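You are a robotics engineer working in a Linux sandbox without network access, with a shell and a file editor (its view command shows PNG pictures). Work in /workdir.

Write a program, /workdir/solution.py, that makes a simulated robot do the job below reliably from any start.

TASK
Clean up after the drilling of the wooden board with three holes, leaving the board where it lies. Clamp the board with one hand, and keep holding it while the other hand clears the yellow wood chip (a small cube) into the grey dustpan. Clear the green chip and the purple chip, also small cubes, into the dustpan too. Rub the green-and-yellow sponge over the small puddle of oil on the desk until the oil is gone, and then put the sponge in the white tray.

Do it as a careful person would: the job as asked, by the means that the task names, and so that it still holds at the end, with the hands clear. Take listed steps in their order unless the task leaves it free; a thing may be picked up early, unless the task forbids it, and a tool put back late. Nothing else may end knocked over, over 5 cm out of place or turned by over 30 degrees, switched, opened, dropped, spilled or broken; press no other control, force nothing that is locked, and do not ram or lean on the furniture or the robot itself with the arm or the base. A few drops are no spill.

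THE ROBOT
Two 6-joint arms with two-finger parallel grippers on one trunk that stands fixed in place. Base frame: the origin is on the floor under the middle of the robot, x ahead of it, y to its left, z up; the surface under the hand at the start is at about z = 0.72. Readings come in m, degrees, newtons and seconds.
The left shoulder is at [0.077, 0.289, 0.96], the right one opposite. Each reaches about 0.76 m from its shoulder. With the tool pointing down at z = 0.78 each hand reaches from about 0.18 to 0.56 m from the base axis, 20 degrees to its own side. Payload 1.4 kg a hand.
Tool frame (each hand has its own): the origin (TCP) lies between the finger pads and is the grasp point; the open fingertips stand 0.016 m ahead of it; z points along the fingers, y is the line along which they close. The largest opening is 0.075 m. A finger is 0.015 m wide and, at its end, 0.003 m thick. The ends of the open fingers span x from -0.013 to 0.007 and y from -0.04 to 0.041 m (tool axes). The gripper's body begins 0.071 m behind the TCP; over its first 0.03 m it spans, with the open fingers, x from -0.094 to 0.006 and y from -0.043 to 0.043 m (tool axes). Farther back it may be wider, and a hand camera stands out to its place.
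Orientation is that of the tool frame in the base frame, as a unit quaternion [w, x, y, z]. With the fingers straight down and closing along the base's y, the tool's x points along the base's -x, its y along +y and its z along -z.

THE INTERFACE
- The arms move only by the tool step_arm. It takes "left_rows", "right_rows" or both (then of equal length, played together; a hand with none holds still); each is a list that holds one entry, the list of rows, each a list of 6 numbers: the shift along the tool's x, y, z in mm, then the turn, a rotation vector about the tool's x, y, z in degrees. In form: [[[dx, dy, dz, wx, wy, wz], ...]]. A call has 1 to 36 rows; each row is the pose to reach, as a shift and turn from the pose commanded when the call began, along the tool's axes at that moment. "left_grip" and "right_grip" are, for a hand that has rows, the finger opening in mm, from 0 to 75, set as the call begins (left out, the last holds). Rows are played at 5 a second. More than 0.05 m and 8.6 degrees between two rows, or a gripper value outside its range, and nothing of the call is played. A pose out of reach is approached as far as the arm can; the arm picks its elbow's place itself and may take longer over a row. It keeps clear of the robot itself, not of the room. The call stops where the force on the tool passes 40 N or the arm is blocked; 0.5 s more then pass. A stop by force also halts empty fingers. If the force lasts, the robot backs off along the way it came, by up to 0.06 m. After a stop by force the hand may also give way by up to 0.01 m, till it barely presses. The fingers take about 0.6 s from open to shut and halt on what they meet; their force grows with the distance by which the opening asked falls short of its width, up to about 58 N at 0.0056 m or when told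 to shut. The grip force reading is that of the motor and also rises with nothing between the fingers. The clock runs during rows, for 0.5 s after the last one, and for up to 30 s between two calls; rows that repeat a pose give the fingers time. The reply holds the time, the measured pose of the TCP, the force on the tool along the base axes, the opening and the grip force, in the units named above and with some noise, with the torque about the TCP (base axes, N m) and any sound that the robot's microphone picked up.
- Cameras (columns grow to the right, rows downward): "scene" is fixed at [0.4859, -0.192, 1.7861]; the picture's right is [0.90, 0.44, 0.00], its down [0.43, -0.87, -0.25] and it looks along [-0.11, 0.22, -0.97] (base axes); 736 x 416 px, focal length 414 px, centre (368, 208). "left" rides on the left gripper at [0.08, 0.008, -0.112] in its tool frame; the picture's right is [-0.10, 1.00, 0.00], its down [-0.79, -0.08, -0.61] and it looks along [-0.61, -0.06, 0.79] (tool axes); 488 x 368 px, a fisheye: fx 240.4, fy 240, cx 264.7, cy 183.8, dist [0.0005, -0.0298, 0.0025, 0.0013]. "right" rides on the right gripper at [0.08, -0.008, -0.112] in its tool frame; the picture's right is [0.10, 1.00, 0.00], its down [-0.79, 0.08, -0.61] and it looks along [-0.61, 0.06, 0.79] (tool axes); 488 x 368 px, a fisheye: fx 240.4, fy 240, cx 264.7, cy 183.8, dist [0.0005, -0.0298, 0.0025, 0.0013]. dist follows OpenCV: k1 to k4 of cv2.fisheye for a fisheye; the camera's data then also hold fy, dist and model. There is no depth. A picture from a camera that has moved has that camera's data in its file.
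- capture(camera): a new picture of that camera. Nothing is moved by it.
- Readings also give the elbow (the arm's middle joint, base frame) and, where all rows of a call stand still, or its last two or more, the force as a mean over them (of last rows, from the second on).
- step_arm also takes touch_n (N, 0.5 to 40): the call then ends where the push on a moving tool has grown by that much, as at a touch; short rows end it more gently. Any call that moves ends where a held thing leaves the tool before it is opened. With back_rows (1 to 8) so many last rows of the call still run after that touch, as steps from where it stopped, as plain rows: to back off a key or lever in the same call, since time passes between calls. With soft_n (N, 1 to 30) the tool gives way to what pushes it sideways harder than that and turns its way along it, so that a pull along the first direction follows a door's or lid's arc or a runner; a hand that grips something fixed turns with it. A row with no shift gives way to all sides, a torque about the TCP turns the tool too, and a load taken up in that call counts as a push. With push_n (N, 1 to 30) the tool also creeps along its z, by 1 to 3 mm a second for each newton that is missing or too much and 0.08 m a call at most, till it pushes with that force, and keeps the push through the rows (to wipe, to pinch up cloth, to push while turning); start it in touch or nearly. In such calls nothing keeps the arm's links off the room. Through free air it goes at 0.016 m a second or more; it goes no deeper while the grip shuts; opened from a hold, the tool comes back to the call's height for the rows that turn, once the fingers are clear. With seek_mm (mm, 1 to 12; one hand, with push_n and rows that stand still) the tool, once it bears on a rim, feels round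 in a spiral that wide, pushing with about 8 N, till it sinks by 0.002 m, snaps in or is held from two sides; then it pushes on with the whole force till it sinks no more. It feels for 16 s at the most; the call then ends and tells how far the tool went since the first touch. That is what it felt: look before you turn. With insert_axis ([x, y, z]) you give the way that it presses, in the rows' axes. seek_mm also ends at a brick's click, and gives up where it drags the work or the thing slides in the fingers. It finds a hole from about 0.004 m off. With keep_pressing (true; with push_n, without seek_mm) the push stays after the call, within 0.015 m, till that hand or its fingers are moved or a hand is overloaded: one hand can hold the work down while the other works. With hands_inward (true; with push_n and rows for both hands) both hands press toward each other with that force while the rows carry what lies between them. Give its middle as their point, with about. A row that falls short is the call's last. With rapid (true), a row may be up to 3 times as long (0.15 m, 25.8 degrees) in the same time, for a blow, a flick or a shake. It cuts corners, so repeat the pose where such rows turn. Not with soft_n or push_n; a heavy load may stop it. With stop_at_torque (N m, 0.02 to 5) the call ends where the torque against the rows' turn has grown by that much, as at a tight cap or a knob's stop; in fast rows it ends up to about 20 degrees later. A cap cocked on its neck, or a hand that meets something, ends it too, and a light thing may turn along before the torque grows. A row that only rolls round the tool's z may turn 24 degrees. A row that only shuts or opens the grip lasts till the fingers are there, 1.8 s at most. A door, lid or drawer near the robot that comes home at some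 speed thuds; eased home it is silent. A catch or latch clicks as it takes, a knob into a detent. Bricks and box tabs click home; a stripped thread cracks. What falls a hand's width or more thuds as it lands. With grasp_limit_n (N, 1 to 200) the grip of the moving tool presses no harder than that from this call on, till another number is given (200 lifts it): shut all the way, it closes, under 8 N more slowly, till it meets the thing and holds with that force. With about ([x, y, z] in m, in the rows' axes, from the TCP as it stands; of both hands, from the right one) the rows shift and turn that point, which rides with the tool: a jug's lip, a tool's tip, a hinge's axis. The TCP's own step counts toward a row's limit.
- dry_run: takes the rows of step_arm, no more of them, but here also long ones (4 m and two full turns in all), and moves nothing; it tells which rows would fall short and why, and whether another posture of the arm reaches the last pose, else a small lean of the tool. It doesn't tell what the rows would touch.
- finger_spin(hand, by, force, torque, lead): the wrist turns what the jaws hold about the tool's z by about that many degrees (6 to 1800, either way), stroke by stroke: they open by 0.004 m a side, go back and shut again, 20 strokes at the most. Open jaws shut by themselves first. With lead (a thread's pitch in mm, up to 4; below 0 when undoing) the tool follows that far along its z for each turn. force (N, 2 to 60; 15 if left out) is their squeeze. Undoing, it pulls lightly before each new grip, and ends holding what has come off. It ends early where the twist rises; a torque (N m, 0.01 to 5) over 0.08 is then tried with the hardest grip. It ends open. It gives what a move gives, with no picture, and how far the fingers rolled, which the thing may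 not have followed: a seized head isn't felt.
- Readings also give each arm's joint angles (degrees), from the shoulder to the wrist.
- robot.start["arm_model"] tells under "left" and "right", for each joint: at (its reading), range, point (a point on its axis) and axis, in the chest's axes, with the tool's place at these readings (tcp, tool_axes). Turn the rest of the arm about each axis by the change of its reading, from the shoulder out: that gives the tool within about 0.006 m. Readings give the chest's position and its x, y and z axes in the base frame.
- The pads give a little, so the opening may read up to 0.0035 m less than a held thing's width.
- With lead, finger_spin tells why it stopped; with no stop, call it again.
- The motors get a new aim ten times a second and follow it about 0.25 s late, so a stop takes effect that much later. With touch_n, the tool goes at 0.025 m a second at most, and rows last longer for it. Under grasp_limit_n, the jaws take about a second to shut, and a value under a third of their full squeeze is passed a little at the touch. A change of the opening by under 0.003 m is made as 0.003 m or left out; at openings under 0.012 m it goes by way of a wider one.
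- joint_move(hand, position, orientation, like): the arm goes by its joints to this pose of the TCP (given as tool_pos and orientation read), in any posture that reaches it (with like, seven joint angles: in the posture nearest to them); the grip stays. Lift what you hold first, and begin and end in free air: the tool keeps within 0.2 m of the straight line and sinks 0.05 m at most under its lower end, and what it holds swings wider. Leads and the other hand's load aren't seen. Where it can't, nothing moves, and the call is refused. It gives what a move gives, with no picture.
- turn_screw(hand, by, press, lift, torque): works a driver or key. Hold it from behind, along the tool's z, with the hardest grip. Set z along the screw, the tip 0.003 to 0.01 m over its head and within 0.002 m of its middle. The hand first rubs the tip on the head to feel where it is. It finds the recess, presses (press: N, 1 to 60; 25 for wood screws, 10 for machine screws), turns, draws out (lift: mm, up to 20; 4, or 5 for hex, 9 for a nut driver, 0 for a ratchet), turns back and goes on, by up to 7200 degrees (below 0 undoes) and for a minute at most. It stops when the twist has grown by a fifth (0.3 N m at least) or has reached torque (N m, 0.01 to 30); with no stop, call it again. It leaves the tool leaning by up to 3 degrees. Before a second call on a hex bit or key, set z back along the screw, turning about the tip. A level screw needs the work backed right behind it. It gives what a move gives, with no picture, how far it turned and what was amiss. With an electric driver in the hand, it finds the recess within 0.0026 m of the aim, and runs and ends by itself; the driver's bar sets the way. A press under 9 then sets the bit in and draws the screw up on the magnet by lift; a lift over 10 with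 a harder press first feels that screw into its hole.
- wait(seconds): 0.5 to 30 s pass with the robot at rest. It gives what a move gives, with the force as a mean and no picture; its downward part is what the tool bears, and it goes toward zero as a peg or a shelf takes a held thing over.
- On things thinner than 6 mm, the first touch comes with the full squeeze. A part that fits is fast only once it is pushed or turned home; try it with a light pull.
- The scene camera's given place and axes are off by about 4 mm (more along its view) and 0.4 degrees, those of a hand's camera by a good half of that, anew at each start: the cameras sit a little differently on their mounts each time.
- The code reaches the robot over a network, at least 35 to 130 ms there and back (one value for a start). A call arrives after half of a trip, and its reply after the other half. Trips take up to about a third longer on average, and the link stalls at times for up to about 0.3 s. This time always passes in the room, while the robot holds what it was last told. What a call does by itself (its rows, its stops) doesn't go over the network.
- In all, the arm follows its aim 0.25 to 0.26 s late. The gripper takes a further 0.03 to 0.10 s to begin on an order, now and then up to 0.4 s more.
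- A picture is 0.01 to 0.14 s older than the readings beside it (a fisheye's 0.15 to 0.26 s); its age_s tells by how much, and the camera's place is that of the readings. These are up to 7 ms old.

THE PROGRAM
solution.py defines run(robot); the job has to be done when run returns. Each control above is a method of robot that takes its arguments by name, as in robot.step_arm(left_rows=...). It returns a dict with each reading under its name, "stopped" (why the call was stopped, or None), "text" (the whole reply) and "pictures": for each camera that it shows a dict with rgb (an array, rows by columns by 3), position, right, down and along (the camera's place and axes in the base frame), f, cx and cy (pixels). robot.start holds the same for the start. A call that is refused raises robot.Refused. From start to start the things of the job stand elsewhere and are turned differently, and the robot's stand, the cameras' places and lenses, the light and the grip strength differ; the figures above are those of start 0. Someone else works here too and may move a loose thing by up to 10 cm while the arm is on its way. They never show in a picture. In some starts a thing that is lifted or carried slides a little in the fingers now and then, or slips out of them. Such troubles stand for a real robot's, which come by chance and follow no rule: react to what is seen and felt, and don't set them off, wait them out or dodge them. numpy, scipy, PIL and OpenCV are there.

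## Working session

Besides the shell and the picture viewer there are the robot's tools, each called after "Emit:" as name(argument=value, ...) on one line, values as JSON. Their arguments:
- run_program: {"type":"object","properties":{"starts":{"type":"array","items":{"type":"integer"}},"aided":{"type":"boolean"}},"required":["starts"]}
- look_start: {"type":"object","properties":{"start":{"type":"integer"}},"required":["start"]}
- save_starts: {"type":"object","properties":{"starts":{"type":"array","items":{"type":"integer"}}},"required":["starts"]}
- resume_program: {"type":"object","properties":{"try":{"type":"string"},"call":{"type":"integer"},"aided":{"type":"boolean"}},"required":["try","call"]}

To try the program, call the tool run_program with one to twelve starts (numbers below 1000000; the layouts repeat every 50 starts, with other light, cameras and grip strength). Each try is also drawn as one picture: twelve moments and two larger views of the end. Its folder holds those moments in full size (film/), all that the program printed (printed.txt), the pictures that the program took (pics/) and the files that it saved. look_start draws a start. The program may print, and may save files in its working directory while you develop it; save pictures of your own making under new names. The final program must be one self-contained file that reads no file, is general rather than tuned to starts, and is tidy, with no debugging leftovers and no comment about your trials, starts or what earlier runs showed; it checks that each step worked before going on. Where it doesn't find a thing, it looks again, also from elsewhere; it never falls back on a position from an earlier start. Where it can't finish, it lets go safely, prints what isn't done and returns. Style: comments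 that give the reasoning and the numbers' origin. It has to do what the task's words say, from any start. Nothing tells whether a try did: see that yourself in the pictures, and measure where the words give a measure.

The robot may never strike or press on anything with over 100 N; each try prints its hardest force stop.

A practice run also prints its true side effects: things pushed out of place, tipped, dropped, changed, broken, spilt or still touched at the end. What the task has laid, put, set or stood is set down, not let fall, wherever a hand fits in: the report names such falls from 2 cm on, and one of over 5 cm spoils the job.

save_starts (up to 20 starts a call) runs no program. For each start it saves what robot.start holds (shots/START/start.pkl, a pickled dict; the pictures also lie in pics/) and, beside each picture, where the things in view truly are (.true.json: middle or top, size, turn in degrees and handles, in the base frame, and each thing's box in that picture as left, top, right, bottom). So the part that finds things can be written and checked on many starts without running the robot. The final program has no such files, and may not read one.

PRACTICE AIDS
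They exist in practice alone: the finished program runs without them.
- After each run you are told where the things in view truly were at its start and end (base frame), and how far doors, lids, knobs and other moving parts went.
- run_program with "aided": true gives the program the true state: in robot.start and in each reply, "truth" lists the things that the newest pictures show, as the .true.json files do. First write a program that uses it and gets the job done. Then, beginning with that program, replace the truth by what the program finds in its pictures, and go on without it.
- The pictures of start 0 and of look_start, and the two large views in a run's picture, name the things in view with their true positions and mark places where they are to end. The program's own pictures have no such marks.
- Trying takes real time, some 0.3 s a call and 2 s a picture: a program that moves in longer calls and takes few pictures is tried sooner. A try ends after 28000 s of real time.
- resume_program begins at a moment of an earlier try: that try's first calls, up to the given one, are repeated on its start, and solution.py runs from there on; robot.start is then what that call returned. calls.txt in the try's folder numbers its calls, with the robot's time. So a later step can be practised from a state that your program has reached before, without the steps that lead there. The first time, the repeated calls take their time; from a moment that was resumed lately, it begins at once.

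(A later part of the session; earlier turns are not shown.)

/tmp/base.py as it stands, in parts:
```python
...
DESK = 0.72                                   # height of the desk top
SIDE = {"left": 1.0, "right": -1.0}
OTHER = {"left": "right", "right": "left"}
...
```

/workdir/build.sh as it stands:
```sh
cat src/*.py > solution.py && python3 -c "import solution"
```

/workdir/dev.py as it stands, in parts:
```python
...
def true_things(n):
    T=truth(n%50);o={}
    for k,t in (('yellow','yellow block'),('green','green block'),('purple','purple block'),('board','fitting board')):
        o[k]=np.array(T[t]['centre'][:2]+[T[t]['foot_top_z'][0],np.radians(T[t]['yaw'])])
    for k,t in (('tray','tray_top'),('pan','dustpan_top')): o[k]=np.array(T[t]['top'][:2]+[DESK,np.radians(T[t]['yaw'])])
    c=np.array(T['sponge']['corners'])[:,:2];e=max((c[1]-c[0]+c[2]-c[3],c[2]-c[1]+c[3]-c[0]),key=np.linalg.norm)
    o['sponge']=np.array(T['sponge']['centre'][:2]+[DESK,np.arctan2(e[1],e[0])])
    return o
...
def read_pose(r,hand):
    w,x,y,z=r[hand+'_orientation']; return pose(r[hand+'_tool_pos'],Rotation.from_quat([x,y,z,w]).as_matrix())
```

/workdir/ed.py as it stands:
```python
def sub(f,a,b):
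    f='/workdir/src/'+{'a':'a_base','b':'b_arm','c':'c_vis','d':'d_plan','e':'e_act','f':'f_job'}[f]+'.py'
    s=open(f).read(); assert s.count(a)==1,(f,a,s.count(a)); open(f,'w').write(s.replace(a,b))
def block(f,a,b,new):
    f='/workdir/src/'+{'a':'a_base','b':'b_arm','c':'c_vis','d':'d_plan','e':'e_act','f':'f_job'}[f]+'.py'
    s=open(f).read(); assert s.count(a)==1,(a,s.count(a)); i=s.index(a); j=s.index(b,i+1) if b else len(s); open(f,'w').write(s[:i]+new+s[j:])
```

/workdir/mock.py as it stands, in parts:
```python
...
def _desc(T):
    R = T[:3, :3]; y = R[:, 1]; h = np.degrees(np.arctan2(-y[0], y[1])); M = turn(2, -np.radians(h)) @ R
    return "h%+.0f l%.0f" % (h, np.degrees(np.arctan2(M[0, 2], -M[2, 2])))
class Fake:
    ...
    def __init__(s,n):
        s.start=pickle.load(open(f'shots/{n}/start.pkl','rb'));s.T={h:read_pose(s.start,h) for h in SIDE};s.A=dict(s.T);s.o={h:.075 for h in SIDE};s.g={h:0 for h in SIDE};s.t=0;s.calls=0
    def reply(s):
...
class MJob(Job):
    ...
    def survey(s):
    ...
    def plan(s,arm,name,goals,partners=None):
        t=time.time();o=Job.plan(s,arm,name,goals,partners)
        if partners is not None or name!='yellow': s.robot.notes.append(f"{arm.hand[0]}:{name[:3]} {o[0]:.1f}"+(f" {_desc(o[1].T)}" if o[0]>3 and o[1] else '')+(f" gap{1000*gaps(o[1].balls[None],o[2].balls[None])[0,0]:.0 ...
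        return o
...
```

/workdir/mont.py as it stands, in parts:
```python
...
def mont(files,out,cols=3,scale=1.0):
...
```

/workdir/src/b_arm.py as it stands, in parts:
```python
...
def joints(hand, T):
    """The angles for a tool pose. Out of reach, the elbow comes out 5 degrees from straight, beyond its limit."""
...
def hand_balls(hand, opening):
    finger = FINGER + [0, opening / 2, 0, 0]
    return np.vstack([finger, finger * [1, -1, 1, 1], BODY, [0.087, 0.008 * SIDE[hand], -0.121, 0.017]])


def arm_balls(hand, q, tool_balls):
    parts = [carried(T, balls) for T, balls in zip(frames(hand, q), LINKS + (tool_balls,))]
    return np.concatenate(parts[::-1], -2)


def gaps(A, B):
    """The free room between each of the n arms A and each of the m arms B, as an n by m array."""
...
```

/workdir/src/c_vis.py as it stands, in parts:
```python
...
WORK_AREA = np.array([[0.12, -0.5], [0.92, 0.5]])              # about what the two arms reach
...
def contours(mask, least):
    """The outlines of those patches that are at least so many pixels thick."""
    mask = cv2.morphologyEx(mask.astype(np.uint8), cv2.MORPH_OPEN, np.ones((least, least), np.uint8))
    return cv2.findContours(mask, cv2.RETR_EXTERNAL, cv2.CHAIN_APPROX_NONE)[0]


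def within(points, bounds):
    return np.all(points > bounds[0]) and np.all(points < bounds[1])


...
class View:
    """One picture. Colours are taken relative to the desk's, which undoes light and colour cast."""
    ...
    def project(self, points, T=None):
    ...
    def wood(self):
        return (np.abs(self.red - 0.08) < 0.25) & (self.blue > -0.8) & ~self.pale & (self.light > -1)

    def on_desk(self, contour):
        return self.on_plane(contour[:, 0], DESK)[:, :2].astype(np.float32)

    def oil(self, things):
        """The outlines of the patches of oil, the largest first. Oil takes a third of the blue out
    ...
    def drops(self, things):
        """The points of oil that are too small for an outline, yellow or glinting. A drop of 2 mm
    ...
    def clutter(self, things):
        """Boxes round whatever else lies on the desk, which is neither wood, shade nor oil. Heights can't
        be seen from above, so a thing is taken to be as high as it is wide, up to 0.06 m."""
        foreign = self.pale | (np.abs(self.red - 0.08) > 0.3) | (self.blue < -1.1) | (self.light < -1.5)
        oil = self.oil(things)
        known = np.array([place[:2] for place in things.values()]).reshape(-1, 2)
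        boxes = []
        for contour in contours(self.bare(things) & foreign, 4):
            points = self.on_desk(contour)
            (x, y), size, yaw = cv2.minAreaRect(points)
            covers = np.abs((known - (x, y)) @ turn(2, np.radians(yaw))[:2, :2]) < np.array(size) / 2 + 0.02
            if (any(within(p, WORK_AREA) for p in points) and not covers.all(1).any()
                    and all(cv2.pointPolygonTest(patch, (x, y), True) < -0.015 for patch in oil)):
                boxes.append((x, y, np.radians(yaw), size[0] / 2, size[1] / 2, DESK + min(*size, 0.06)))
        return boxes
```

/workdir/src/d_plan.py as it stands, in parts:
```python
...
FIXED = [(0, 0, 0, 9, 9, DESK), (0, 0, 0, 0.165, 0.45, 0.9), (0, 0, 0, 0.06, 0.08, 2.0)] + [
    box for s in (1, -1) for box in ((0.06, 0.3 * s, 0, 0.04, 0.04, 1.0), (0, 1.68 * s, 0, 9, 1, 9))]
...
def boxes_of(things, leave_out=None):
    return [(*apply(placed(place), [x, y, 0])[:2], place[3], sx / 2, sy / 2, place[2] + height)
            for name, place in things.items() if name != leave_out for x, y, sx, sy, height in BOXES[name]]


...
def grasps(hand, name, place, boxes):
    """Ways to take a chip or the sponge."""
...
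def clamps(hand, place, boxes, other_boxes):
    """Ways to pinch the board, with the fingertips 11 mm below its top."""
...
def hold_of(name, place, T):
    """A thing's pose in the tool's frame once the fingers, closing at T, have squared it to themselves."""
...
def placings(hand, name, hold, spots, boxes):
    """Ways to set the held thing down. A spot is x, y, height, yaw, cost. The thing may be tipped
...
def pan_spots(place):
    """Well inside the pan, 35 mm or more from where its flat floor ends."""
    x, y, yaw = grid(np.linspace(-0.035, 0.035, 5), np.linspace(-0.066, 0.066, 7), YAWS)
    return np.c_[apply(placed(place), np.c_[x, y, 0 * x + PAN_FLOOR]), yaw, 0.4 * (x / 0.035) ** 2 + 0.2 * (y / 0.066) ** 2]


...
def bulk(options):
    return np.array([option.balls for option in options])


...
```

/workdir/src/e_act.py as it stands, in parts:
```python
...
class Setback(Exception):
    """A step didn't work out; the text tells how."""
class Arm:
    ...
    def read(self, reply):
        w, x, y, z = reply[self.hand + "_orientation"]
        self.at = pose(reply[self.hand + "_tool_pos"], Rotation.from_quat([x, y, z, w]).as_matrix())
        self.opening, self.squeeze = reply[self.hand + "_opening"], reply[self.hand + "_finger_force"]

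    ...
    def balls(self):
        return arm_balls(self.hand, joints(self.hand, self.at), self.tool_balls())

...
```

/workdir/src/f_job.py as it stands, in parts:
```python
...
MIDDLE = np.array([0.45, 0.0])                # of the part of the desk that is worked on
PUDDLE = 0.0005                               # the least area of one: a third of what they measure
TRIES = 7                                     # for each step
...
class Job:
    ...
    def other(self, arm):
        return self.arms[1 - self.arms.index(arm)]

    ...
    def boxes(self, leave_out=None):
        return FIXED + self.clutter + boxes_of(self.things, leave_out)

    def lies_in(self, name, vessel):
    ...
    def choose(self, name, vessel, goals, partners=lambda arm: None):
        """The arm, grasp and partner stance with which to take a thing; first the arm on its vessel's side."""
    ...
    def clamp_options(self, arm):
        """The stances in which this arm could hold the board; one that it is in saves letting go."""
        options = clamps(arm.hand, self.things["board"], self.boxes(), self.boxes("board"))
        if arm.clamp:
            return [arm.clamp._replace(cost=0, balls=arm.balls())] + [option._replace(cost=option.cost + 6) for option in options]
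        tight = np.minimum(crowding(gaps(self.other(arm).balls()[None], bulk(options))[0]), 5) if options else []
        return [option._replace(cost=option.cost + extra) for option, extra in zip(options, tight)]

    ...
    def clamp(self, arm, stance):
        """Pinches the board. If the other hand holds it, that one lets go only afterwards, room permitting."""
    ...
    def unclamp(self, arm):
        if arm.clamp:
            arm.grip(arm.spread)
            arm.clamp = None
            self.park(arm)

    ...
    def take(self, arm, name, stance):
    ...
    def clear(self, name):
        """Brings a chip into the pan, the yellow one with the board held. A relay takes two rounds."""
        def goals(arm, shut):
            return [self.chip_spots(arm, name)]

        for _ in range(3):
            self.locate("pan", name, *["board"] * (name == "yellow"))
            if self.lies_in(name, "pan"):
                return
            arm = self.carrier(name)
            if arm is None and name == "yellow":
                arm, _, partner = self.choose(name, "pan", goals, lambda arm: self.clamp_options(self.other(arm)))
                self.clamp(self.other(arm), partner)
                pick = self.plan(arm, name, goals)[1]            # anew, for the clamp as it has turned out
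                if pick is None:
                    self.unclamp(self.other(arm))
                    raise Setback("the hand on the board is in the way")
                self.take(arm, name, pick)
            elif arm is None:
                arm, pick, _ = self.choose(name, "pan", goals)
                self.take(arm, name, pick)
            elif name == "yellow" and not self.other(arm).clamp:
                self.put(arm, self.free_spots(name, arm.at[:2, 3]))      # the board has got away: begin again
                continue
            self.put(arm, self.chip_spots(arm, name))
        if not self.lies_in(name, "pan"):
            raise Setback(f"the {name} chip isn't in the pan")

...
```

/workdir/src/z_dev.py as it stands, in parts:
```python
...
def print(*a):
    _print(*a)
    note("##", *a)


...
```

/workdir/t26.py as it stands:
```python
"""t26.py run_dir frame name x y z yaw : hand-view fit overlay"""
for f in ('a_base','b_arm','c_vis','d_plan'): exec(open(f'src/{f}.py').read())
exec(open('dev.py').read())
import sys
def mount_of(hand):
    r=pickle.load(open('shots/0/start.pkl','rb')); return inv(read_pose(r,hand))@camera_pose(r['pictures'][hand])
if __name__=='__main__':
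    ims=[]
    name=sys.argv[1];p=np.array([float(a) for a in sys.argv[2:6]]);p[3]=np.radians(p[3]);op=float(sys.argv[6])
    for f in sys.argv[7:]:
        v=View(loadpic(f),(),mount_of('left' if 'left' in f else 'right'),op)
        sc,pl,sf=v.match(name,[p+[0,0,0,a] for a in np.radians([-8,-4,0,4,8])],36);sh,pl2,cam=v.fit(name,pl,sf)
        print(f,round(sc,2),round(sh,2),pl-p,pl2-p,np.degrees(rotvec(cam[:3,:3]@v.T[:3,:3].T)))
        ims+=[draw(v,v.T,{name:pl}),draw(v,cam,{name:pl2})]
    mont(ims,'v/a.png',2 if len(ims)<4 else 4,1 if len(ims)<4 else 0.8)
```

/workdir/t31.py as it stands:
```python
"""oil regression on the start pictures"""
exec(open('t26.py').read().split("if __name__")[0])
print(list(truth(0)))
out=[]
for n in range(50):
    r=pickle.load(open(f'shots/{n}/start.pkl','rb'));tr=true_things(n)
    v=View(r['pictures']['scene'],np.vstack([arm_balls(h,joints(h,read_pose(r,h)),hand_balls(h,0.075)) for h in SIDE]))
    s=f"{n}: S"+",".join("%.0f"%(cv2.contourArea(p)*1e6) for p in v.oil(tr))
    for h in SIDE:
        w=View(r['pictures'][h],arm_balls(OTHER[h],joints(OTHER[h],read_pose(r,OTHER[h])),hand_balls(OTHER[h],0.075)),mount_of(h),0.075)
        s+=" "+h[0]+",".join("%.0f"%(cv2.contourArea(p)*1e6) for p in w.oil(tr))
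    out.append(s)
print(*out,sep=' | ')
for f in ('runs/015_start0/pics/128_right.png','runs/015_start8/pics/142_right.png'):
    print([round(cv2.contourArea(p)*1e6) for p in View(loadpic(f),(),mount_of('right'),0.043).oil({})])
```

```bash
cd /workdir && cat > t40.py <<'EOF'
exec(open('t26.py').read().split("if __name__")[0])
ims=[];P=[]
for n in range(50):
    r=pickle.load(open(f'shots/{n}/start.pkl','rb'));tr=true_things(n)
    v=View(r['pictures']['scene'],np.vstack([arm_balls(h,joints(h,read_pose(r,h)),hand_balls(h,0.075)) for h in SIDE]))
    h='right'
    w=View(r['pictures'][h],arm_balls(OTHER[h],joints(OTHER[h],read_pose(r,OTHER[h])),hand_balls(OTHER[h],0.075)),mount_of(h),0.075)
    c=w.oil(tr)[0].mean(0);P.append(c)
    u=v.project([*c,.72]).astype(int)
    im=cv2.resize(v.rgb[u[1]-24:u[1]+24,u[0]-26:u[0]+26],None,fx=3,fy=3,interpolation=cv2.INTER_NEAREST).copy()
    for p in v.oil(tr):
        for a in v.project(np.c_[p,np.full(len(p),.72)]): cv2.circle(im,tuple(((a-u+[26,24]+.5)*3).astype(int)),0,(255,0,0),-1)
    cv2.putText(im,str(n),(2,12),0,.45,(0,0,255));ims.append(im)
mont(ims,'v/a.png',10,1)
P=np.array(P);print(P.min(0),P.max(0));np.save('v/puddles.npy',P)
EOF
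python t40.py
```

```text
[ 0.29  -0.151] [ 0.403 -0.017]
```

View /workdir/v/a.png

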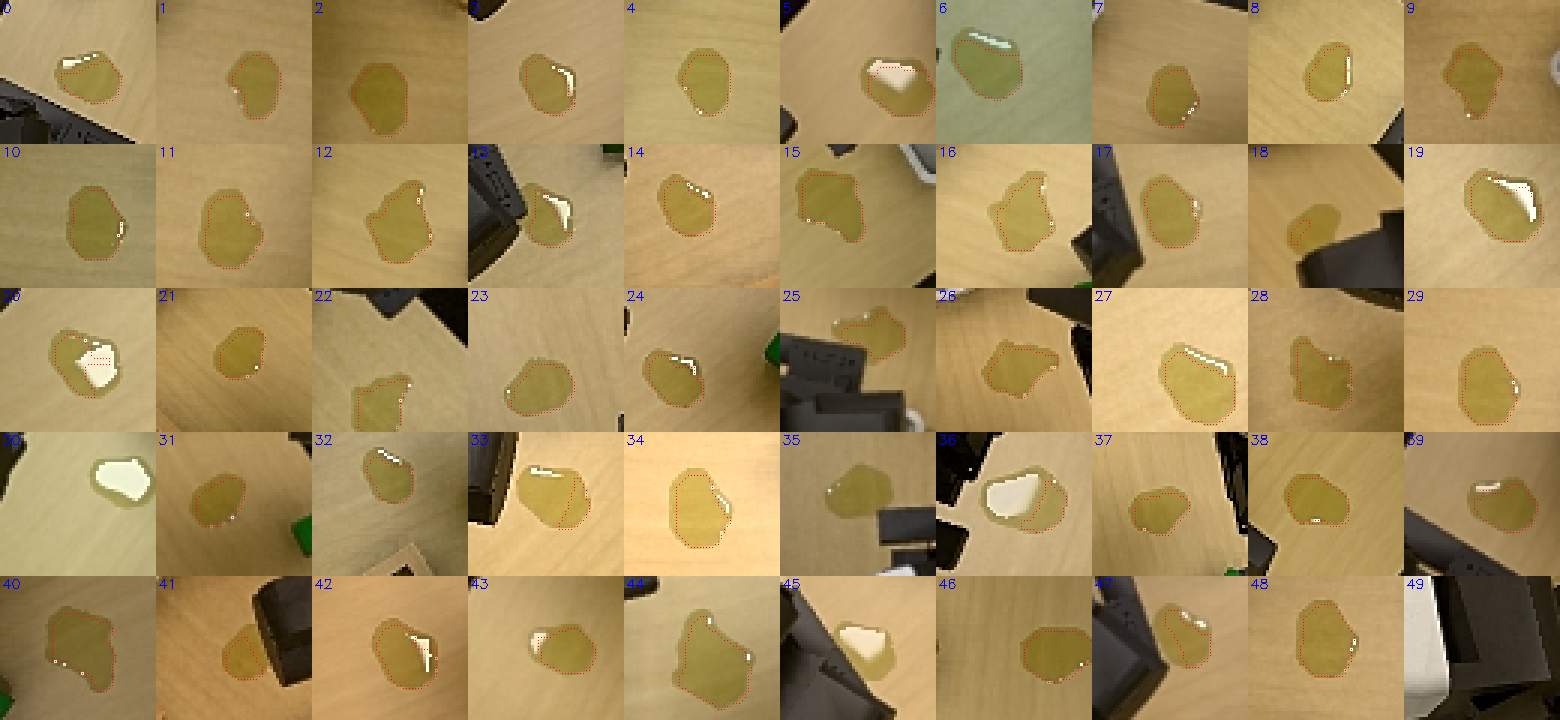

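```bash
cd /workdir && cat > e1.py <<'EOF'
from ed import *
block('c','    def oil(self, things):','    def drops(self, things):','''    def oil(self, things):
        """The outlines of the patches of oil, the largest first. Oil takes a third of the blue out
        of the wood's colour, with a sharp rim, whereas the light that yellow things throw on it
        fades softly. A glare, which may cover all but that rim, counts where oil is beside it."""
        bare = self.bare(things)
        size = 0.05 * self.f[0] / (self.T[2, 3] - DESK)
        desk = bare & self.wood()
        wet = np.zeros_like(desk)
        for _ in range(2):                    # compared with the dry wood round about
            dry = (desk & ~wet).astype(np.float32)
            light, tint = (values - cv2.GaussianBlur(values * dry, (0, 0), size) / (cv2.GaussianBlur(dry, (0, 0), size) + 1e-6)
                           for values in (self.light, self.tint))
            oily = desk & (tint < -0.17) & (np.abs(light) < 0.3)
            near = cv2.distanceTransform(1 - oily.astype(np.uint8), cv2.DIST_L2, 3) < 0.7 * size
            glare = bare & near & (light > 0.05) & (light + tint > 0.22)
            wet = oily | glare
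        rim = cv2.morphologyEx(self.tint - light * glare, cv2.MORPH_GRADIENT, np.ones((5, 5)))
        found = []
        for contour in contours(cv2.morphologyEx(wet.astype(np.uint8), cv2.MORPH_CLOSE, np.ones((4, 4))), 3):
            u, v = contour[:, 0].T
            points = self.on_desk(contour)
            if np.percentile(rim[v, u], 35) > 0.18 and oily[v, u].mean() > 0.15 and within(points, WORK_AREA):
                found.append(points)
        return sorted(found, key=cv2.contourArea, reverse=True)

''')
EOF
cp src/c_vis.py /tmp/c_vis_before.py; cat ed.py; python e1.py && python t31.py 2>&1 | cut -c1-3000 && python t40.py
```

```text
def sub(f,a,b):
    f='/workdir/src/'+{'a':'a_base','b':'b_arm','c':'c_vis','d':'d_plan','e':'e_act','f':'f_job'}[f]+'.py'
    s=open(f).read(); assert s.count(a)==1,(f,a,s.count(a)); open(f,'w').write(s.replace(a,b))
def block(f,a,b,new):
    f='/workdir/src/'+{'a':'a_base','b':'b_arm','c':'c_vis','d':'d_plan','e':'e_act','f':'f_job'}[f]+'.py'
    s=open(f).read(); assert s.count(a)==1,(a,s.count(a)); i=s.index(a); j=s.index(b,i+1) if b else len(s); open(f,'w').write(s[:i]+new+s[j:])
['fitting board', 'yellow block', 'dustpan_top', 'green block', 'purple block', 'sponge', 'tray_top', 'sorting tray', 'dustpan']
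0: S1434,35 l1732 r1700 | 1: S1512,53 l1658 r1808 | 2: S1691 l1693 r1726 | 3: S1456 l1548 r1748 | 4: S1562 l1567 r1607 | 5: S1441 l1242 r123,22,20 | 6: S1490 l1865,27 r1812 | 7: S1506 l1670 r1603 | 8: S1370 l1840 r1667,20 | 9: S1902 l2035,83 r1975 | 10: S1607 l1671 r1610 | 11: S1549,150 l1107 r1110 | 12: S1875,87,31 l2234,19 r1961 | 13: S1146 l1616,75 r1814 | 14: S1511 l1703,345 r1774 | 15: S1963 l2226 r2008,15 | 16: S1647 l1982 r1786 | 17: S1532 l1729,859,47 r1701 | 18: S205,100 l1711 r1727,37,13 | 19: S1483,26,13 l1026 r1587 | 20: S1449 l1929 r1753 | 21: S1590,93 l1566 r1779,92 | 22: S1712,149,85 l2334 r1756 | 23: S1594 l1606,213 r1739,26 | 24: S1446,550,148,24 l1586,20 r1834 | 25: S2251,485 l702,18 r1803,24 | 26: S1807 l1747,260,240,89,46 r1997 | 27: S1424 l1566 r1521,66,35 | 28: S1874 l158,89 r2131 | 29: S1575 l1618 r1635,80 | 30: S1129 l1907 r1515,54 | 31: S1556,89 l257 r1831,420 | 32: S1492 l1844 r1622 | 33: S474 l1907 r1629 | 34: S1454 l1558,45 r1682 | 35: S l1826 r1679 | 36: S799 l1654 r1513,653 | 37: S1580 l1665 r1712 | 38: S1711,351 l1713 r1633,39 | 39: S1532,117 l1697,31,27,14 r1668,34,18,12 | 40: S1886 l1991 r2094 | 41: S900 l1848,269 r1630 | 42: S1538,15 l1534,28 r1721 | 43: S1476 l1319,33 r1666,19 | 44: S1870 l2110 r2096 | 45: S l1615 r1663 | 46: S1726 l1791 r1822 | 47: S1032 l1842 r1645 | 48: S1587,152,45 l2033,53,12 r1700 | 49: S1217,41 l1651,204,130,46 r1741
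[448, 26, 15, 13, 11, 3]
[60, 12, 9, 5, 4, 4, 4, 4]
[ 0.29  -0.271] [ 0.475 -0.017]
```

View /workdir/v/a.png

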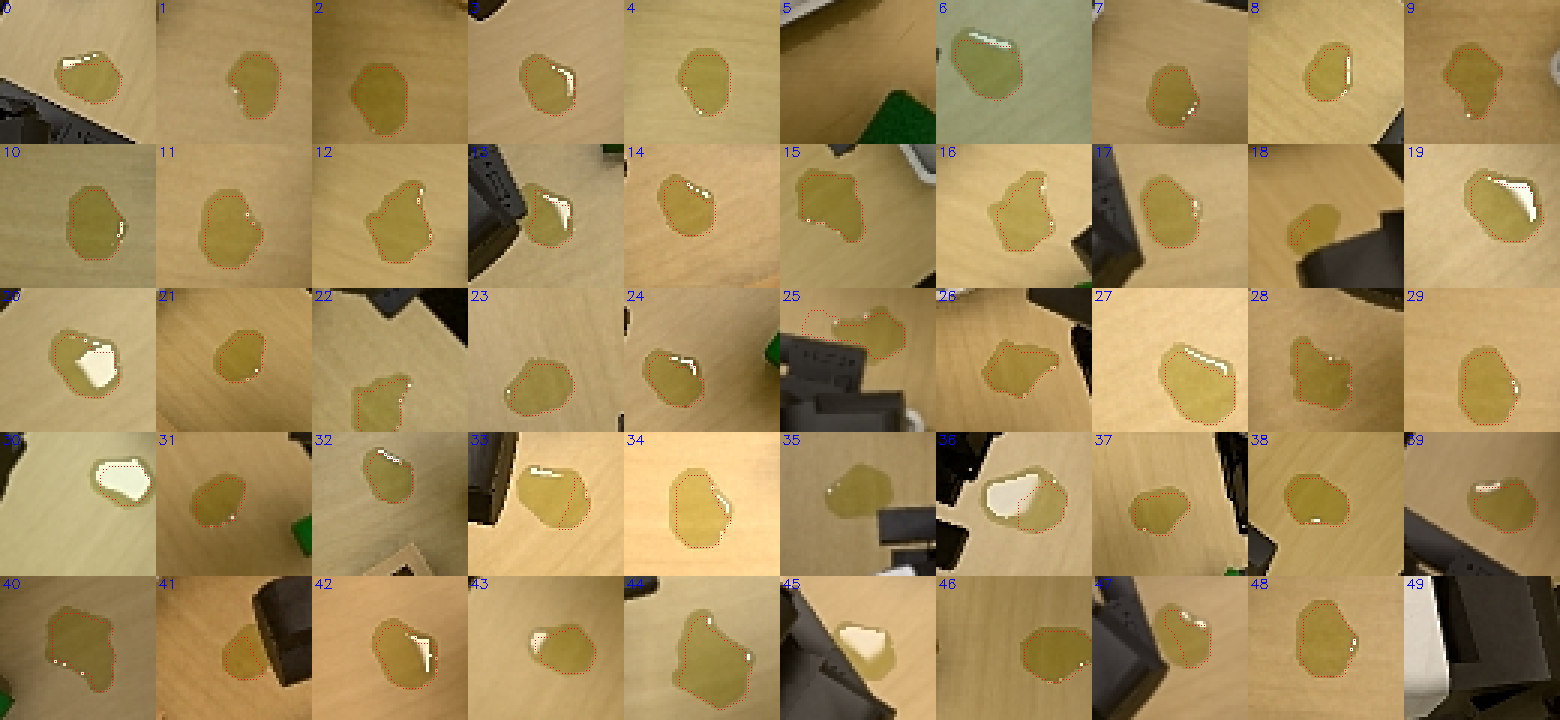

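```bash
cd /workdir && cat > e1.py <<'EOF'
from ed import *
sub('c','''            near = cv2.distanceTransform(1 - oily.astype(np.uint8), cv2.DIST_L2, 3) < 0.7 * size
            glare = bare & near & (light > 0.05) & (light + tint > 0.22)
''','''            near = cv2.distanceTransform(1 - oily.astype(np.uint8), cv2.DIST_L2, 3) < 0.7 * size
            glare = bare & near & (self.blue > 0.2) & (light > 0.05) & (light + tint > 0.22)
''')
EOF
python e1.py && python t31.py 2>&1 | cut -c1-3000
```

```text
['fitting board', 'yellow block', 'dustpan_top', 'green block', 'purple block', 'sponge', 'tray_top', 'sorting tray', 'dustpan']
0: S1434,35 l1732 r1700 | 1: S1512,53 l1658 r1808 | 2: S1696 l1696 r1726 | 3: S1456 l1548 r1748 | 4: S1562 l1567 r1607 | 5: S1441 l1227 r1549,123,23 | 6: S1490 l1865,27 r1812 | 7: S1471 l1687 r1603 | 8: S1370 l1840 r1667,20 | 9: S1902 l2035,83 r1975 | 10: S1607 l1671 r1610 | 11: S1549,150 l1070 r1110 | 12: S1875,87,31 l2234,19 r1961 | 13: S1146 l1616,72 r1814 | 14: S1511 l1703,353 r1774 | 15: S1963 l2226 r2008,15 | 16: S1647 l1982 r1786 | 17: S1532 l1717,834,31 r1701 | 18: S205,100 l1711 r1727,37,13 | 19: S1483,26,13 l1026 r1587 | 20: S1449 l1929 r1753 | 21: S1590,93 l1560 r1781,130 | 22: S1712,149,85 l2337 r1756 | 23: S1594 l1606,213 r1739,26 | 24: S1446,555,148,24 l1586,20 r1834 | 25: S1427,485 l702,18 r1807,24 | 26: S1845 l1747,272,89,88,46 r1997 | 27: S1424 l1566 r1521,66,35 | 28: S1880 l1919,178,89 r2150 | 29: S1575 l1618 r1635,80 | 30: S1129 l1907 r1518,54 | 31: S1540,89 l257 r1831,420 | 32: S1492 l1844 r1622 | 33: S474 l1907 r1629 | 34: S1454 l1558,45 r1682 | 35: S l1826 r1679 | 36: S799 l1654 r1513,653 | 37: S1580 l1665 r1712 | 38: S1711,351 l1713 r1633,39 | 39: S1529,117 l1697,31,27,14 r1671,48,18 | 40: S1886 l1991 r2094 | 41: S900 l1848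,269 r1630 | 42: S1538,15 l1538,439 r1721 | 43: S1476 l1319,33 r1666,19 | 44: S1874 l2110 r2096 | 45: S l1615 r1663 | 46: S1726 l1791 r1822 | 47: S1032 l1842 r1645 | 48: S1587,152,45,34 l2033,53,12 r1700 | 49: S1274,41 l1651,204,130,46 r1741
[2120, 448, 13, 10, 3]
[2153, 60, 12, 9, 5, 4, 4, 4, 4]
```

```bash
cd /workdir && cat > e1.py <<'EOF'
from ed import *
sub('c','''        """Boxes round whatever else lies on the desk, which is neither wood, shade nor oil. Heights can't''','''        """Boxes round whatever else shows on the desk that is neither wood nor shade. Heights can't''')
sub('c','''        oil = self.oil(things)
        known =''','''        known =''')
sub('c','''            if (any(within(p, WORK_AREA) for p in points) and not covers.all(1).any()
                    and all(cv2.pointPolygonTest(patch, (x, y), True) < -0.015 for patch in oil)):
''','''            if any(within(p, WORK_AREA) for p in points) and not covers.all(1).any():
''')
sub('f','''        return FIXED + self.clutter + boxes_of(self.things, leave_out)
''','''        clutter = [box for box in self.clutter if self.puddle is None or np.linalg.norm(box[:2] - self.puddle) > 0.05]    # not its glare
        return FIXED + clutter + boxes_of(self.things, leave_out)
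''')
sub('f','''PUDDLE = 0.0005                               # the least area of one: a third of what they measure''','''PUDDLE = 0.0008                               # the least area of one: half of what they measure''')
EOF
python e1.py; cut -c1-230 runs/021_start35/log.txt | head -75
```

```text
  [1] 5.0 l n21 at [0.268 0.472 0.98 ] e [-1.6  2.5 -0.5] 0.6 F [3. 1. 1.] o 75.0 g 0.1  
  [2] 8.0 r n11 at [ 0.268 -0.47   0.98 ] e [-1.7  0.   0.5] 0.5 F [ 2. -1.  0.] o 75.0 g 0.0  
  [3] capture scene
survey boa(0.452 -0.107 0.720 3) pan(0.455 0.186 0.720 7) tra(0.275 -0.340 0.720 87) spo(0.509 -0.283 0.720 47) yel(0.455 -0.176 0.746 49) gre(0.309 -0.012 0.720 40) pur(0.537 -0.080 0.720 26) unseen set() oil [ 0.30683023 -0.1344
plan left yellow 9.8 11.0s pick 5.1 [ 0.439 -0.173  0.767] h-11 l60 c0 partner 0.0 [ 0.474 -0.05   0.752] h+93 l20 c0 gap 19
plan right yellow 17.7 2.5s pick 0.6 [ 0.451 -0.173  0.772] h-41 l10 c0 partner 0.2 [ 0.473 -0.033  0.751] h-87 l45 c0 gap 62
  [5] 29.4 r n26 at [ 0.477 -0.051  0.801] e [ 3.2 -0.8 -0.9] 0.5 F [-5. -2. -0.] o 36.1 g 0.1  
  [6] capture right
sight board [-9.7  7.9  0. ] -1.5 dz -2.7 tilt [1.9 1.1] share 1.00
  [7] 30.8 r n2 at [ 0.465 -0.043  0.805] e [ 0.  -0.2  0.1] 0.2 F [ 6.  3. -1.] o 36.1 g 0.0  
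  [8] 32.2 r n3 at [ 0.466 -0.043  0.782] e [0.2 0.3 2.2] 0.3 F [4. 2. 2.] o 36.1 g 0.0  
  [9] capture right
sight board [-0.5 -0.1  0. ] -0.1 dz -0.8 tilt [0.  0.1] share 0.93
  [10] 33.8 r n3 at [ 0.465 -0.043  0.757] e [0.2 0.4 1.4] 0.1 F [-2. -2.  2.] o 36.1 g 0.1  
arrived board
  [11] 35.8 r n1 at [ 0.465 -0.044  0.755]  F [-2. -1.  3.] o 14.7 g 20.2 ['grasp_limit_n'] 
plan left yellow inf 1.4s None None
  [12] 38.2 r n1 at [ 0.465 -0.044  0.755]  F [ 0. -0.  1.] o 35.9 g 0.1 ['grasp_limit_n'] 
  [13] 40.1 r n5 at [ 0.465 -0.043  0.805] e [-0.4  0.2 -0.8] 0.2 F [ 1.  0. -1.] o 35.9 g 0.0  
  [15] 46.7 r n26 at [ 0.273 -0.47   0.981] e [ 2.8 -0.1  1.2] 0.5 F [ 3. -1.  1.] o 35.9 g 0.1  
## Setback: the hand on the board is in the way
  [17] capture scene
survey boa(0.451 -0.107 0.720 3) pan(0.455 0.186 0.720 8) tra(0.275 -0.340 0.720 87) spo(0.509 -0.283 0.720 47) yel(0.455 -0.176 0.746 49) gre(0.309 -0.012 0.720 39) pur(0.537 -0.080 0.720 26) unseen set() oil [ 0.30683023 -0.1344
plan left yellow 10.7 13.3s pick 5.1 [ 0.439 -0.173  0.767] h-11 l60 c0 partner 0.0 [ 0.473 -0.05   0.752] h+93 l20 c0 gap 18
plan right yellow 17.7 2.8s pick 0.6 [ 0.451 -0.173  0.772] h-41 l10 c0 partner 0.2 [ 0.472 -0.033  0.751] h-87 l45 c0 gap 62
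  [19] 71.1 r n26 at [ 0.469 -0.05   0.8  ] e [-4.   0.3 -1.7] 0.7 F [-5. -1.  0.] o 35.9 g 0.0  
  [20] capture right
sight board [-9.4  7.1  0. ] -1.5 dz -2.7 tilt [1.8 0.8] share 1.00
  [21] 72.3 r n1 at [ 0.466 -0.044  0.803] e [ 1.  -0.2 -1.9] 0.2 F [ 5.  2. -1.] o 35.9 g 0.1  
  [22] 73.5 r n2 at [ 0.467 -0.042  0.785] e [2.3 1.8 5.5] 1.0 F [0. 0. 2.] o 35.9 g 0.0  
  [23] 74.5 r n1 at [ 0.465 -0.045  0.777] e [-0.5 -0.8 -2.5] 0.4 F [-2. -1.  1.] o 35.9 g 0.0  
  [24] capture right
sight board [-0.6  0.8  0. ] -0.0 dz -0.8 tilt [0.1 0.2] share 0.92
  [25] 75.9 r n2 at [ 0.464 -0.042  0.757] e [-0.6  0.7  1.2] 0.2 F [0. 0. 1.] o 35.9 g 0.1  
arrived board
  [26] 77.7 r n1 at [ 0.463 -0.043  0.754]  F [-2. -2.  1.] o 14.7 g 20.9 ['grasp_limit_n'] 
plan left yellow inf 0.1s None None
  [27] 78.8 r n1 at [ 0.463 -0.043  0.754]  F [-1. -1.  2.] o 35.9 g 0.0 ['grasp_limit_n'] 
  [28] 80.6 r n5 at [ 0.464 -0.046  0.804] e [-0.5 -2.7 -1.9] 0.3 F [-2.  1. -3.] o 35.9 g 0.0  
  [30] 87.2 r n26 at [ 0.269 -0.468  0.982] e [-0.6  2.   1.8] 0.4 F [1. 0. 0.] o 35.9 g 0.0  
## Setback: the hand on the board is in the way
  [32] capture scene
survey boa(0.450 -0.107 0.720 3) pan(0.455 0.186 0.720 8) tra(0.275 -0.340 0.720 87) spo(0.509 -0.283 0.720 47) yel(0.454 -0.176 0.746 49) gre(0.309 -0.012 0.720 40) pur(0.537 -0.080 0.720 26) unseen set() oil [ 0.30683023 -0.1344
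plan left yellow inf 20.7s None None
plan right yellow 17.7 2.2s pick 0.6 [ 0.448 -0.183  0.769] h+49 l35 c0 partner 0.3 [ 0.422 -0.036  0.75 ] h-87 l50 c0 gap 57
  [34] 118.7 l n28 at [ 0.425 -0.04   0.804] e [ 2.6 -3.9  3.6] 0.3 F [0. 0. 1.] o 36.1 g 0.0  
  [35] capture left
sight board [-9.  -3.4  0. ] 1.3 dz -9.1 tilt [2.2 0.4] share 0.92
  [36] 120.1 l n2 at [ 0.412 -0.039  0.809] e [0.1 0.5 0.4] 0.2 F [ 4. -1. -2.] o 36.1 g 0.0  
  [37] 121.5 l n3 at [ 0.409 -0.038  0.781] e [-2.6  1.2 -2.8] 0.7 F [-1.  0.  2.] o 36.1 g 0.2  
  [38] 122.5 l n1 at [ 0.413 -0.04   0.785] e [ 1.5 -0.1  0.7] 0.7 F [ 4. -2. -3.] o 36.1 g 0.1  
  [39] capture left
sight board [ 0.8 -3.7  0. ] -0.3 dz -1.7 tilt [-0.4 -0.1] share 0.94
  [40] 124.1 l n3 at [ 0.413 -0.043  0.763] e [ 0.2 -0.1  2.3] 0.4 F [-2.  2.  2.] o 36.1 g 0.2  
arrived board
  [41] 125.9 l n1 at [ 0.412 -0.044  0.762]  F [ 1.  0. -0.] o 14.5 g 19.4 ['grasp_limit_n'] 
plan right yellow 17.2 1.0s pick 0.7 [ 0.448 -0.184  0.768] h+49 l40 c0 partner 0.0 [ 0.412 -0.044  0.762] h-86 l52 c0 gap 58
  [42] 131.1 r n17 at [ 0.447 -0.185  0.817] e [-0.5 -1.5 -1.4] 0.5 F [0. 0. 2.] o 59.8 g 0.0  
  [43] capture right
sight yellow [-4.5  7.   0. ] -4.1 dz 2.2 tilt [0.9 0. ] share 0.96
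  [44] 132.5 r n2 at [ 0.443 -0.176  0.815] e [-0.2 -0.2 -0.8] 0.4 F [ 4.  0. -2.] o 59.8 g 0.1  
  [45] 133.9 r n3 at [ 0.443 -0.176  0.793] e [0.2 0.7 1.7] 0.3 F [-0. -0.  2.] o 59.8 g 0.1  
  [46] capture right
sight yellow [-0.6 -0.2  0. ] 0.1 dz -1.6 tilt [ 0.4 -0.5] share 0.92
  [47] 135.5 r n3 at [ 0.443 -0.176  0.767] e [ 0.4  0.  -0.4] 0.5 F [ 2. -1.  2.] o 59.8 g 0.0  
arrived yellow
  [49] 138.4 r n1 at [ 0.442 -0.176  0.767]  F [-1. -0.  1.] o 29.5 g 29.6 ['grasp_limit_n'] 
  [50] 140.2 r n5 at [ 0.441 -0.177  0.816] e [-0.9 -0.7 -1.5] 0.5 F [-1.  1. -3.] o 29.5 g 29.5  
put right yellow
  [51] 143.5 r n12 at [ 0.597 -0.008  0.813] e [2.1 0.6 0.6] 0.2 F [-10.  -5.   1.] o 29.5 g 29.0  
  [52] 145.3 r n5 at [ 0.593 -0.009  0.764] e [-1.7 -0.   1.5] 0.2 F [0. 0. 1.] o 29.5 g 29.3  
  [53] 149.3 r n17 at [ 0.597 -0.006  0.743]  F [-4. -2.  4.] o 29.5 g 29.2 ['push_n'] 
  [55] 151.4 r n1 at [ 0.597 -0.006  0.739]  F [-2. -2.  4.] o 60.5 g 0.1 ['grasp_limit_n'] 
  [56] 153.6 r n7 at [ 0.593 -0.011  0.803] e [-2.1 -2.2 -9.2] 0.7 F [ 0.  0. -2.] o 60.5 g 0.0  
  [57] capture right
```

```bash
cd /workdir && cat > t41.py <<'EOF'
import sys
L=[int(a) for a in sys.argv[1:]]
sys.argv=['x']
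exec(open('mock.py').read().split("if __name__")[0])
for n in L:
    r=Fake(n);r.notes=[];j=MJob(r);j.truth=true_things(n);j.b0=np.vstack([a.balls() for a in j.arms])
    j.survey()
    out=[]
    for arm in j.arms:
        oth=j.other(arm)
        cl=clamps(oth.hand,j.things['board'],j.boxes(),j.boxes('board'))
        picks=grasps(arm.hand,'yellow',j.things['yellow'],j.boxes('yellow'))
        if not picks or not cl: out.append(f'{arm.hand} none');continue
        G=gaps(bulk(picks),bulk(cl))
        puts=[]
        for lean in (0,20,40,55):
            p=min(picks,key=lambda s:abs(np.degrees(np.arccos(-s.T[2,2]))-lean)+s.cost)
            puts+=placings(arm.hand,'yellow',hold_of('yellow',j.things['yellow'],p.T),pan_spots(j.things['pan']),j.boxes('yellow'))
        if not puts: out.append(f'{arm.hand} noput');continue
        H=gaps(bulk(cl),bulk(puts))
        both=np.minimum(G.max(0),H.max(1));k=both.argmax()
        out.append(f"{arm.hand} picks{len(picks)} cl{len(cl)} pickgap {G.max()*1000:.0f} putgap {H.max()*1000:.0f} both {both.max()*1000:.0f} cl {_desc(cl[k].T)} c{cl[k].cost:.1f} pick {_desc(picks[G[:,k].argmax()].T)} c{picks[G[:,k].argmax()].cost:.1f}")
    print(n,j.things['board'].round(2),j.things['pan'].round(2),'\n   '+'\n   '.join(out),flush=True)
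EOF
(python t41.py 2 3 6 12 28 > /tmp/a.txt &  python t41.py 30 35 39 40 44 > /tmp/b.txt; wait); cat /tmp/a.txt /tmp/b.txt
```

```text
2 [ 0.5  -0.12  0.72 -0.49] [0.61 0.16 0.72 0.  ] 
   left picks500 cl316 pickgap 36 putgap 383 both 36 cl h+97 l50 c7.3 pick h-58 l60 c5.3
   right picks500 cl57 pickgap 114 putgap -37 both -37 cl h+17 l55 c7.7 pick h-88 l-20 c2.3
3 [ 0.49 -0.06  0.72  0.28] [0.53 0.28 0.72 0.16] 
   left picks500 cl432 pickgap 19 putgap 418 both 19 cl h+51 l55 c5.6 pick h-104 l60 c5.0
   right noput
6 [ 0.48 -0.17  0.72 -0.3 ] [ 0.52  0.22  0.72 -3.05] 
   left picks280 cl394 pickgap 53 putgap 481 both 53 cl h-17 l20 c0.5 pick h-32 l65 c9.8
   right picks500 cl46 pickgap 116 putgap -26 both -26 cl h-17 l55 c2.1 pick h-62 l-30 c1.8
12 [ 0.53 -0.04  0.72  0.63] [0.5  0.21 0.72 0.07] 
   left picks406 cl210 pickgap 35 putgap 295 both 35 cl h+36 l55 c4.7 pick h-99 l60 c6.9
   right picks500 cl183 pickgap 115 putgap -26 both -26 cl h-54 l55 c1.6 pick h+96 l55 c3.7
28 [ 0.47 -0.06  0.72 -0.21] [0.57 0.21 0.72 3.12] 
   left picks500 cl317 pickgap 24 putgap 375 both 24 cl h+78 l25 c0.0 pick h-12 l60 c4.0
   right picks500 cl295 pickgap 128 putgap -28 both -28 cl h-47 l50 c5.7 pick h-57 l-30 c2.1
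30 [ 0.53 -0.06  0.72  0.03] [0.68 0.29 0.72 3.07] 
   left picks498 cl249 pickgap 13 putgap 441 both 13 cl h+92 l40 c0.7 pick h+2 l65 c9.9
   right noput
35 [ 0.45 -0.1   0.72  0.05] [0.45 0.19 0.72 0.14] 
   left picks500 cl423 pickgap 36 putgap 403 both 36 cl h+3 l10 c0.6 pick h-27 l60 c5.3
   right picks500 cl281 pickgap 129 putgap 3 both 3 cl h-57 l55 c5.6 pick h-57 l-25 c2.3
39 [ 0.49 -0.04  0.72  0.05] [ 0.49  0.24  0.72 -0.23] 
   left picks500 cl314 pickgap 20 putgap 374 both 20 cl h+93 l30 c0.1 pick h+3 l60 c4.0
   right picks500 cl296 pickgap 120 putgap -24 both -24 cl h-42 l55 c6.6 pick h-57 l-20 c2.4
40 [ 0.47 -0.02  0.72  0.14] [ 0.44  0.28  0.72 -2.86] 
   left picks500 cl336 pickgap 28 putgap 406 both 28 cl h+8 l55 c3.5 pick h-112 l30 c4.2
   right picks500 cl363 pickgap 117 putgap 25 both 25 cl h+53 l15 c3.5 pick h+68 l45 c1.9
44 [ 0.5  -0.02  0.72 -0.17] [0.48 0.32 0.72 1.68] 
   left picks500 cl209 pickgap 7 putgap 419 both 7 cl h+80 l55 c2.1 pick h-100 l50 c4.5
   right noput
```

```bash
cd /workdir && cat > e1.py <<'EOF'
from ed import *
sub('f','''                arm, _, partner = self.choose(name, "pan", goals, lambda arm: self.clamp_options(self.other(arm)))
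                self.clamp(self.other(arm), partner)
                pick = self.plan(arm, name, goals)[1]            # anew, for the clamp as it has turned out
                if pick is None:
                    self.unclamp(self.other(arm))
                    raise Setback("the hand on the board is in the way")
                self.take(arm, name, pick)
''','''                arm, pick, partner = self.choose(name, "pan", goals, lambda arm: self.clamp_options(self.other(arm)))
                self.clamp(self.other(arm), partner)
                self.take(arm, name, self.plan(arm, name, goals)[1] or pick)     # rather one for the clamp as it now reads
''')
EOF
python e1.py; sh build.sh; python mock.py 30 35
```

```text
30 l:yel inf | r:yel 17.8 h+47 l40 gap58 | @[ 0.42 -0.15] | l:yel 2.5 gap47 | l:gre 0.9 | l:pur inf | r:pur 3.7 h+36 l45 | @[0.42 0.09] | l:pur 0.9 | r:spo 6.5 h-40 l35 | l:spo inf | @[0.42 0.12] | r:spo 1.3 | ok ['yellow', 'purple', 'sponge'] 12s
35 l:yel 10.0 h-12 l60 gap18 13s | r:yel 17.4 h+48 l35 gap58 | route0.042! 1s | l:gre 0.6 | l:pur 2.0 | r:spo 1.2 | ok  22s
```

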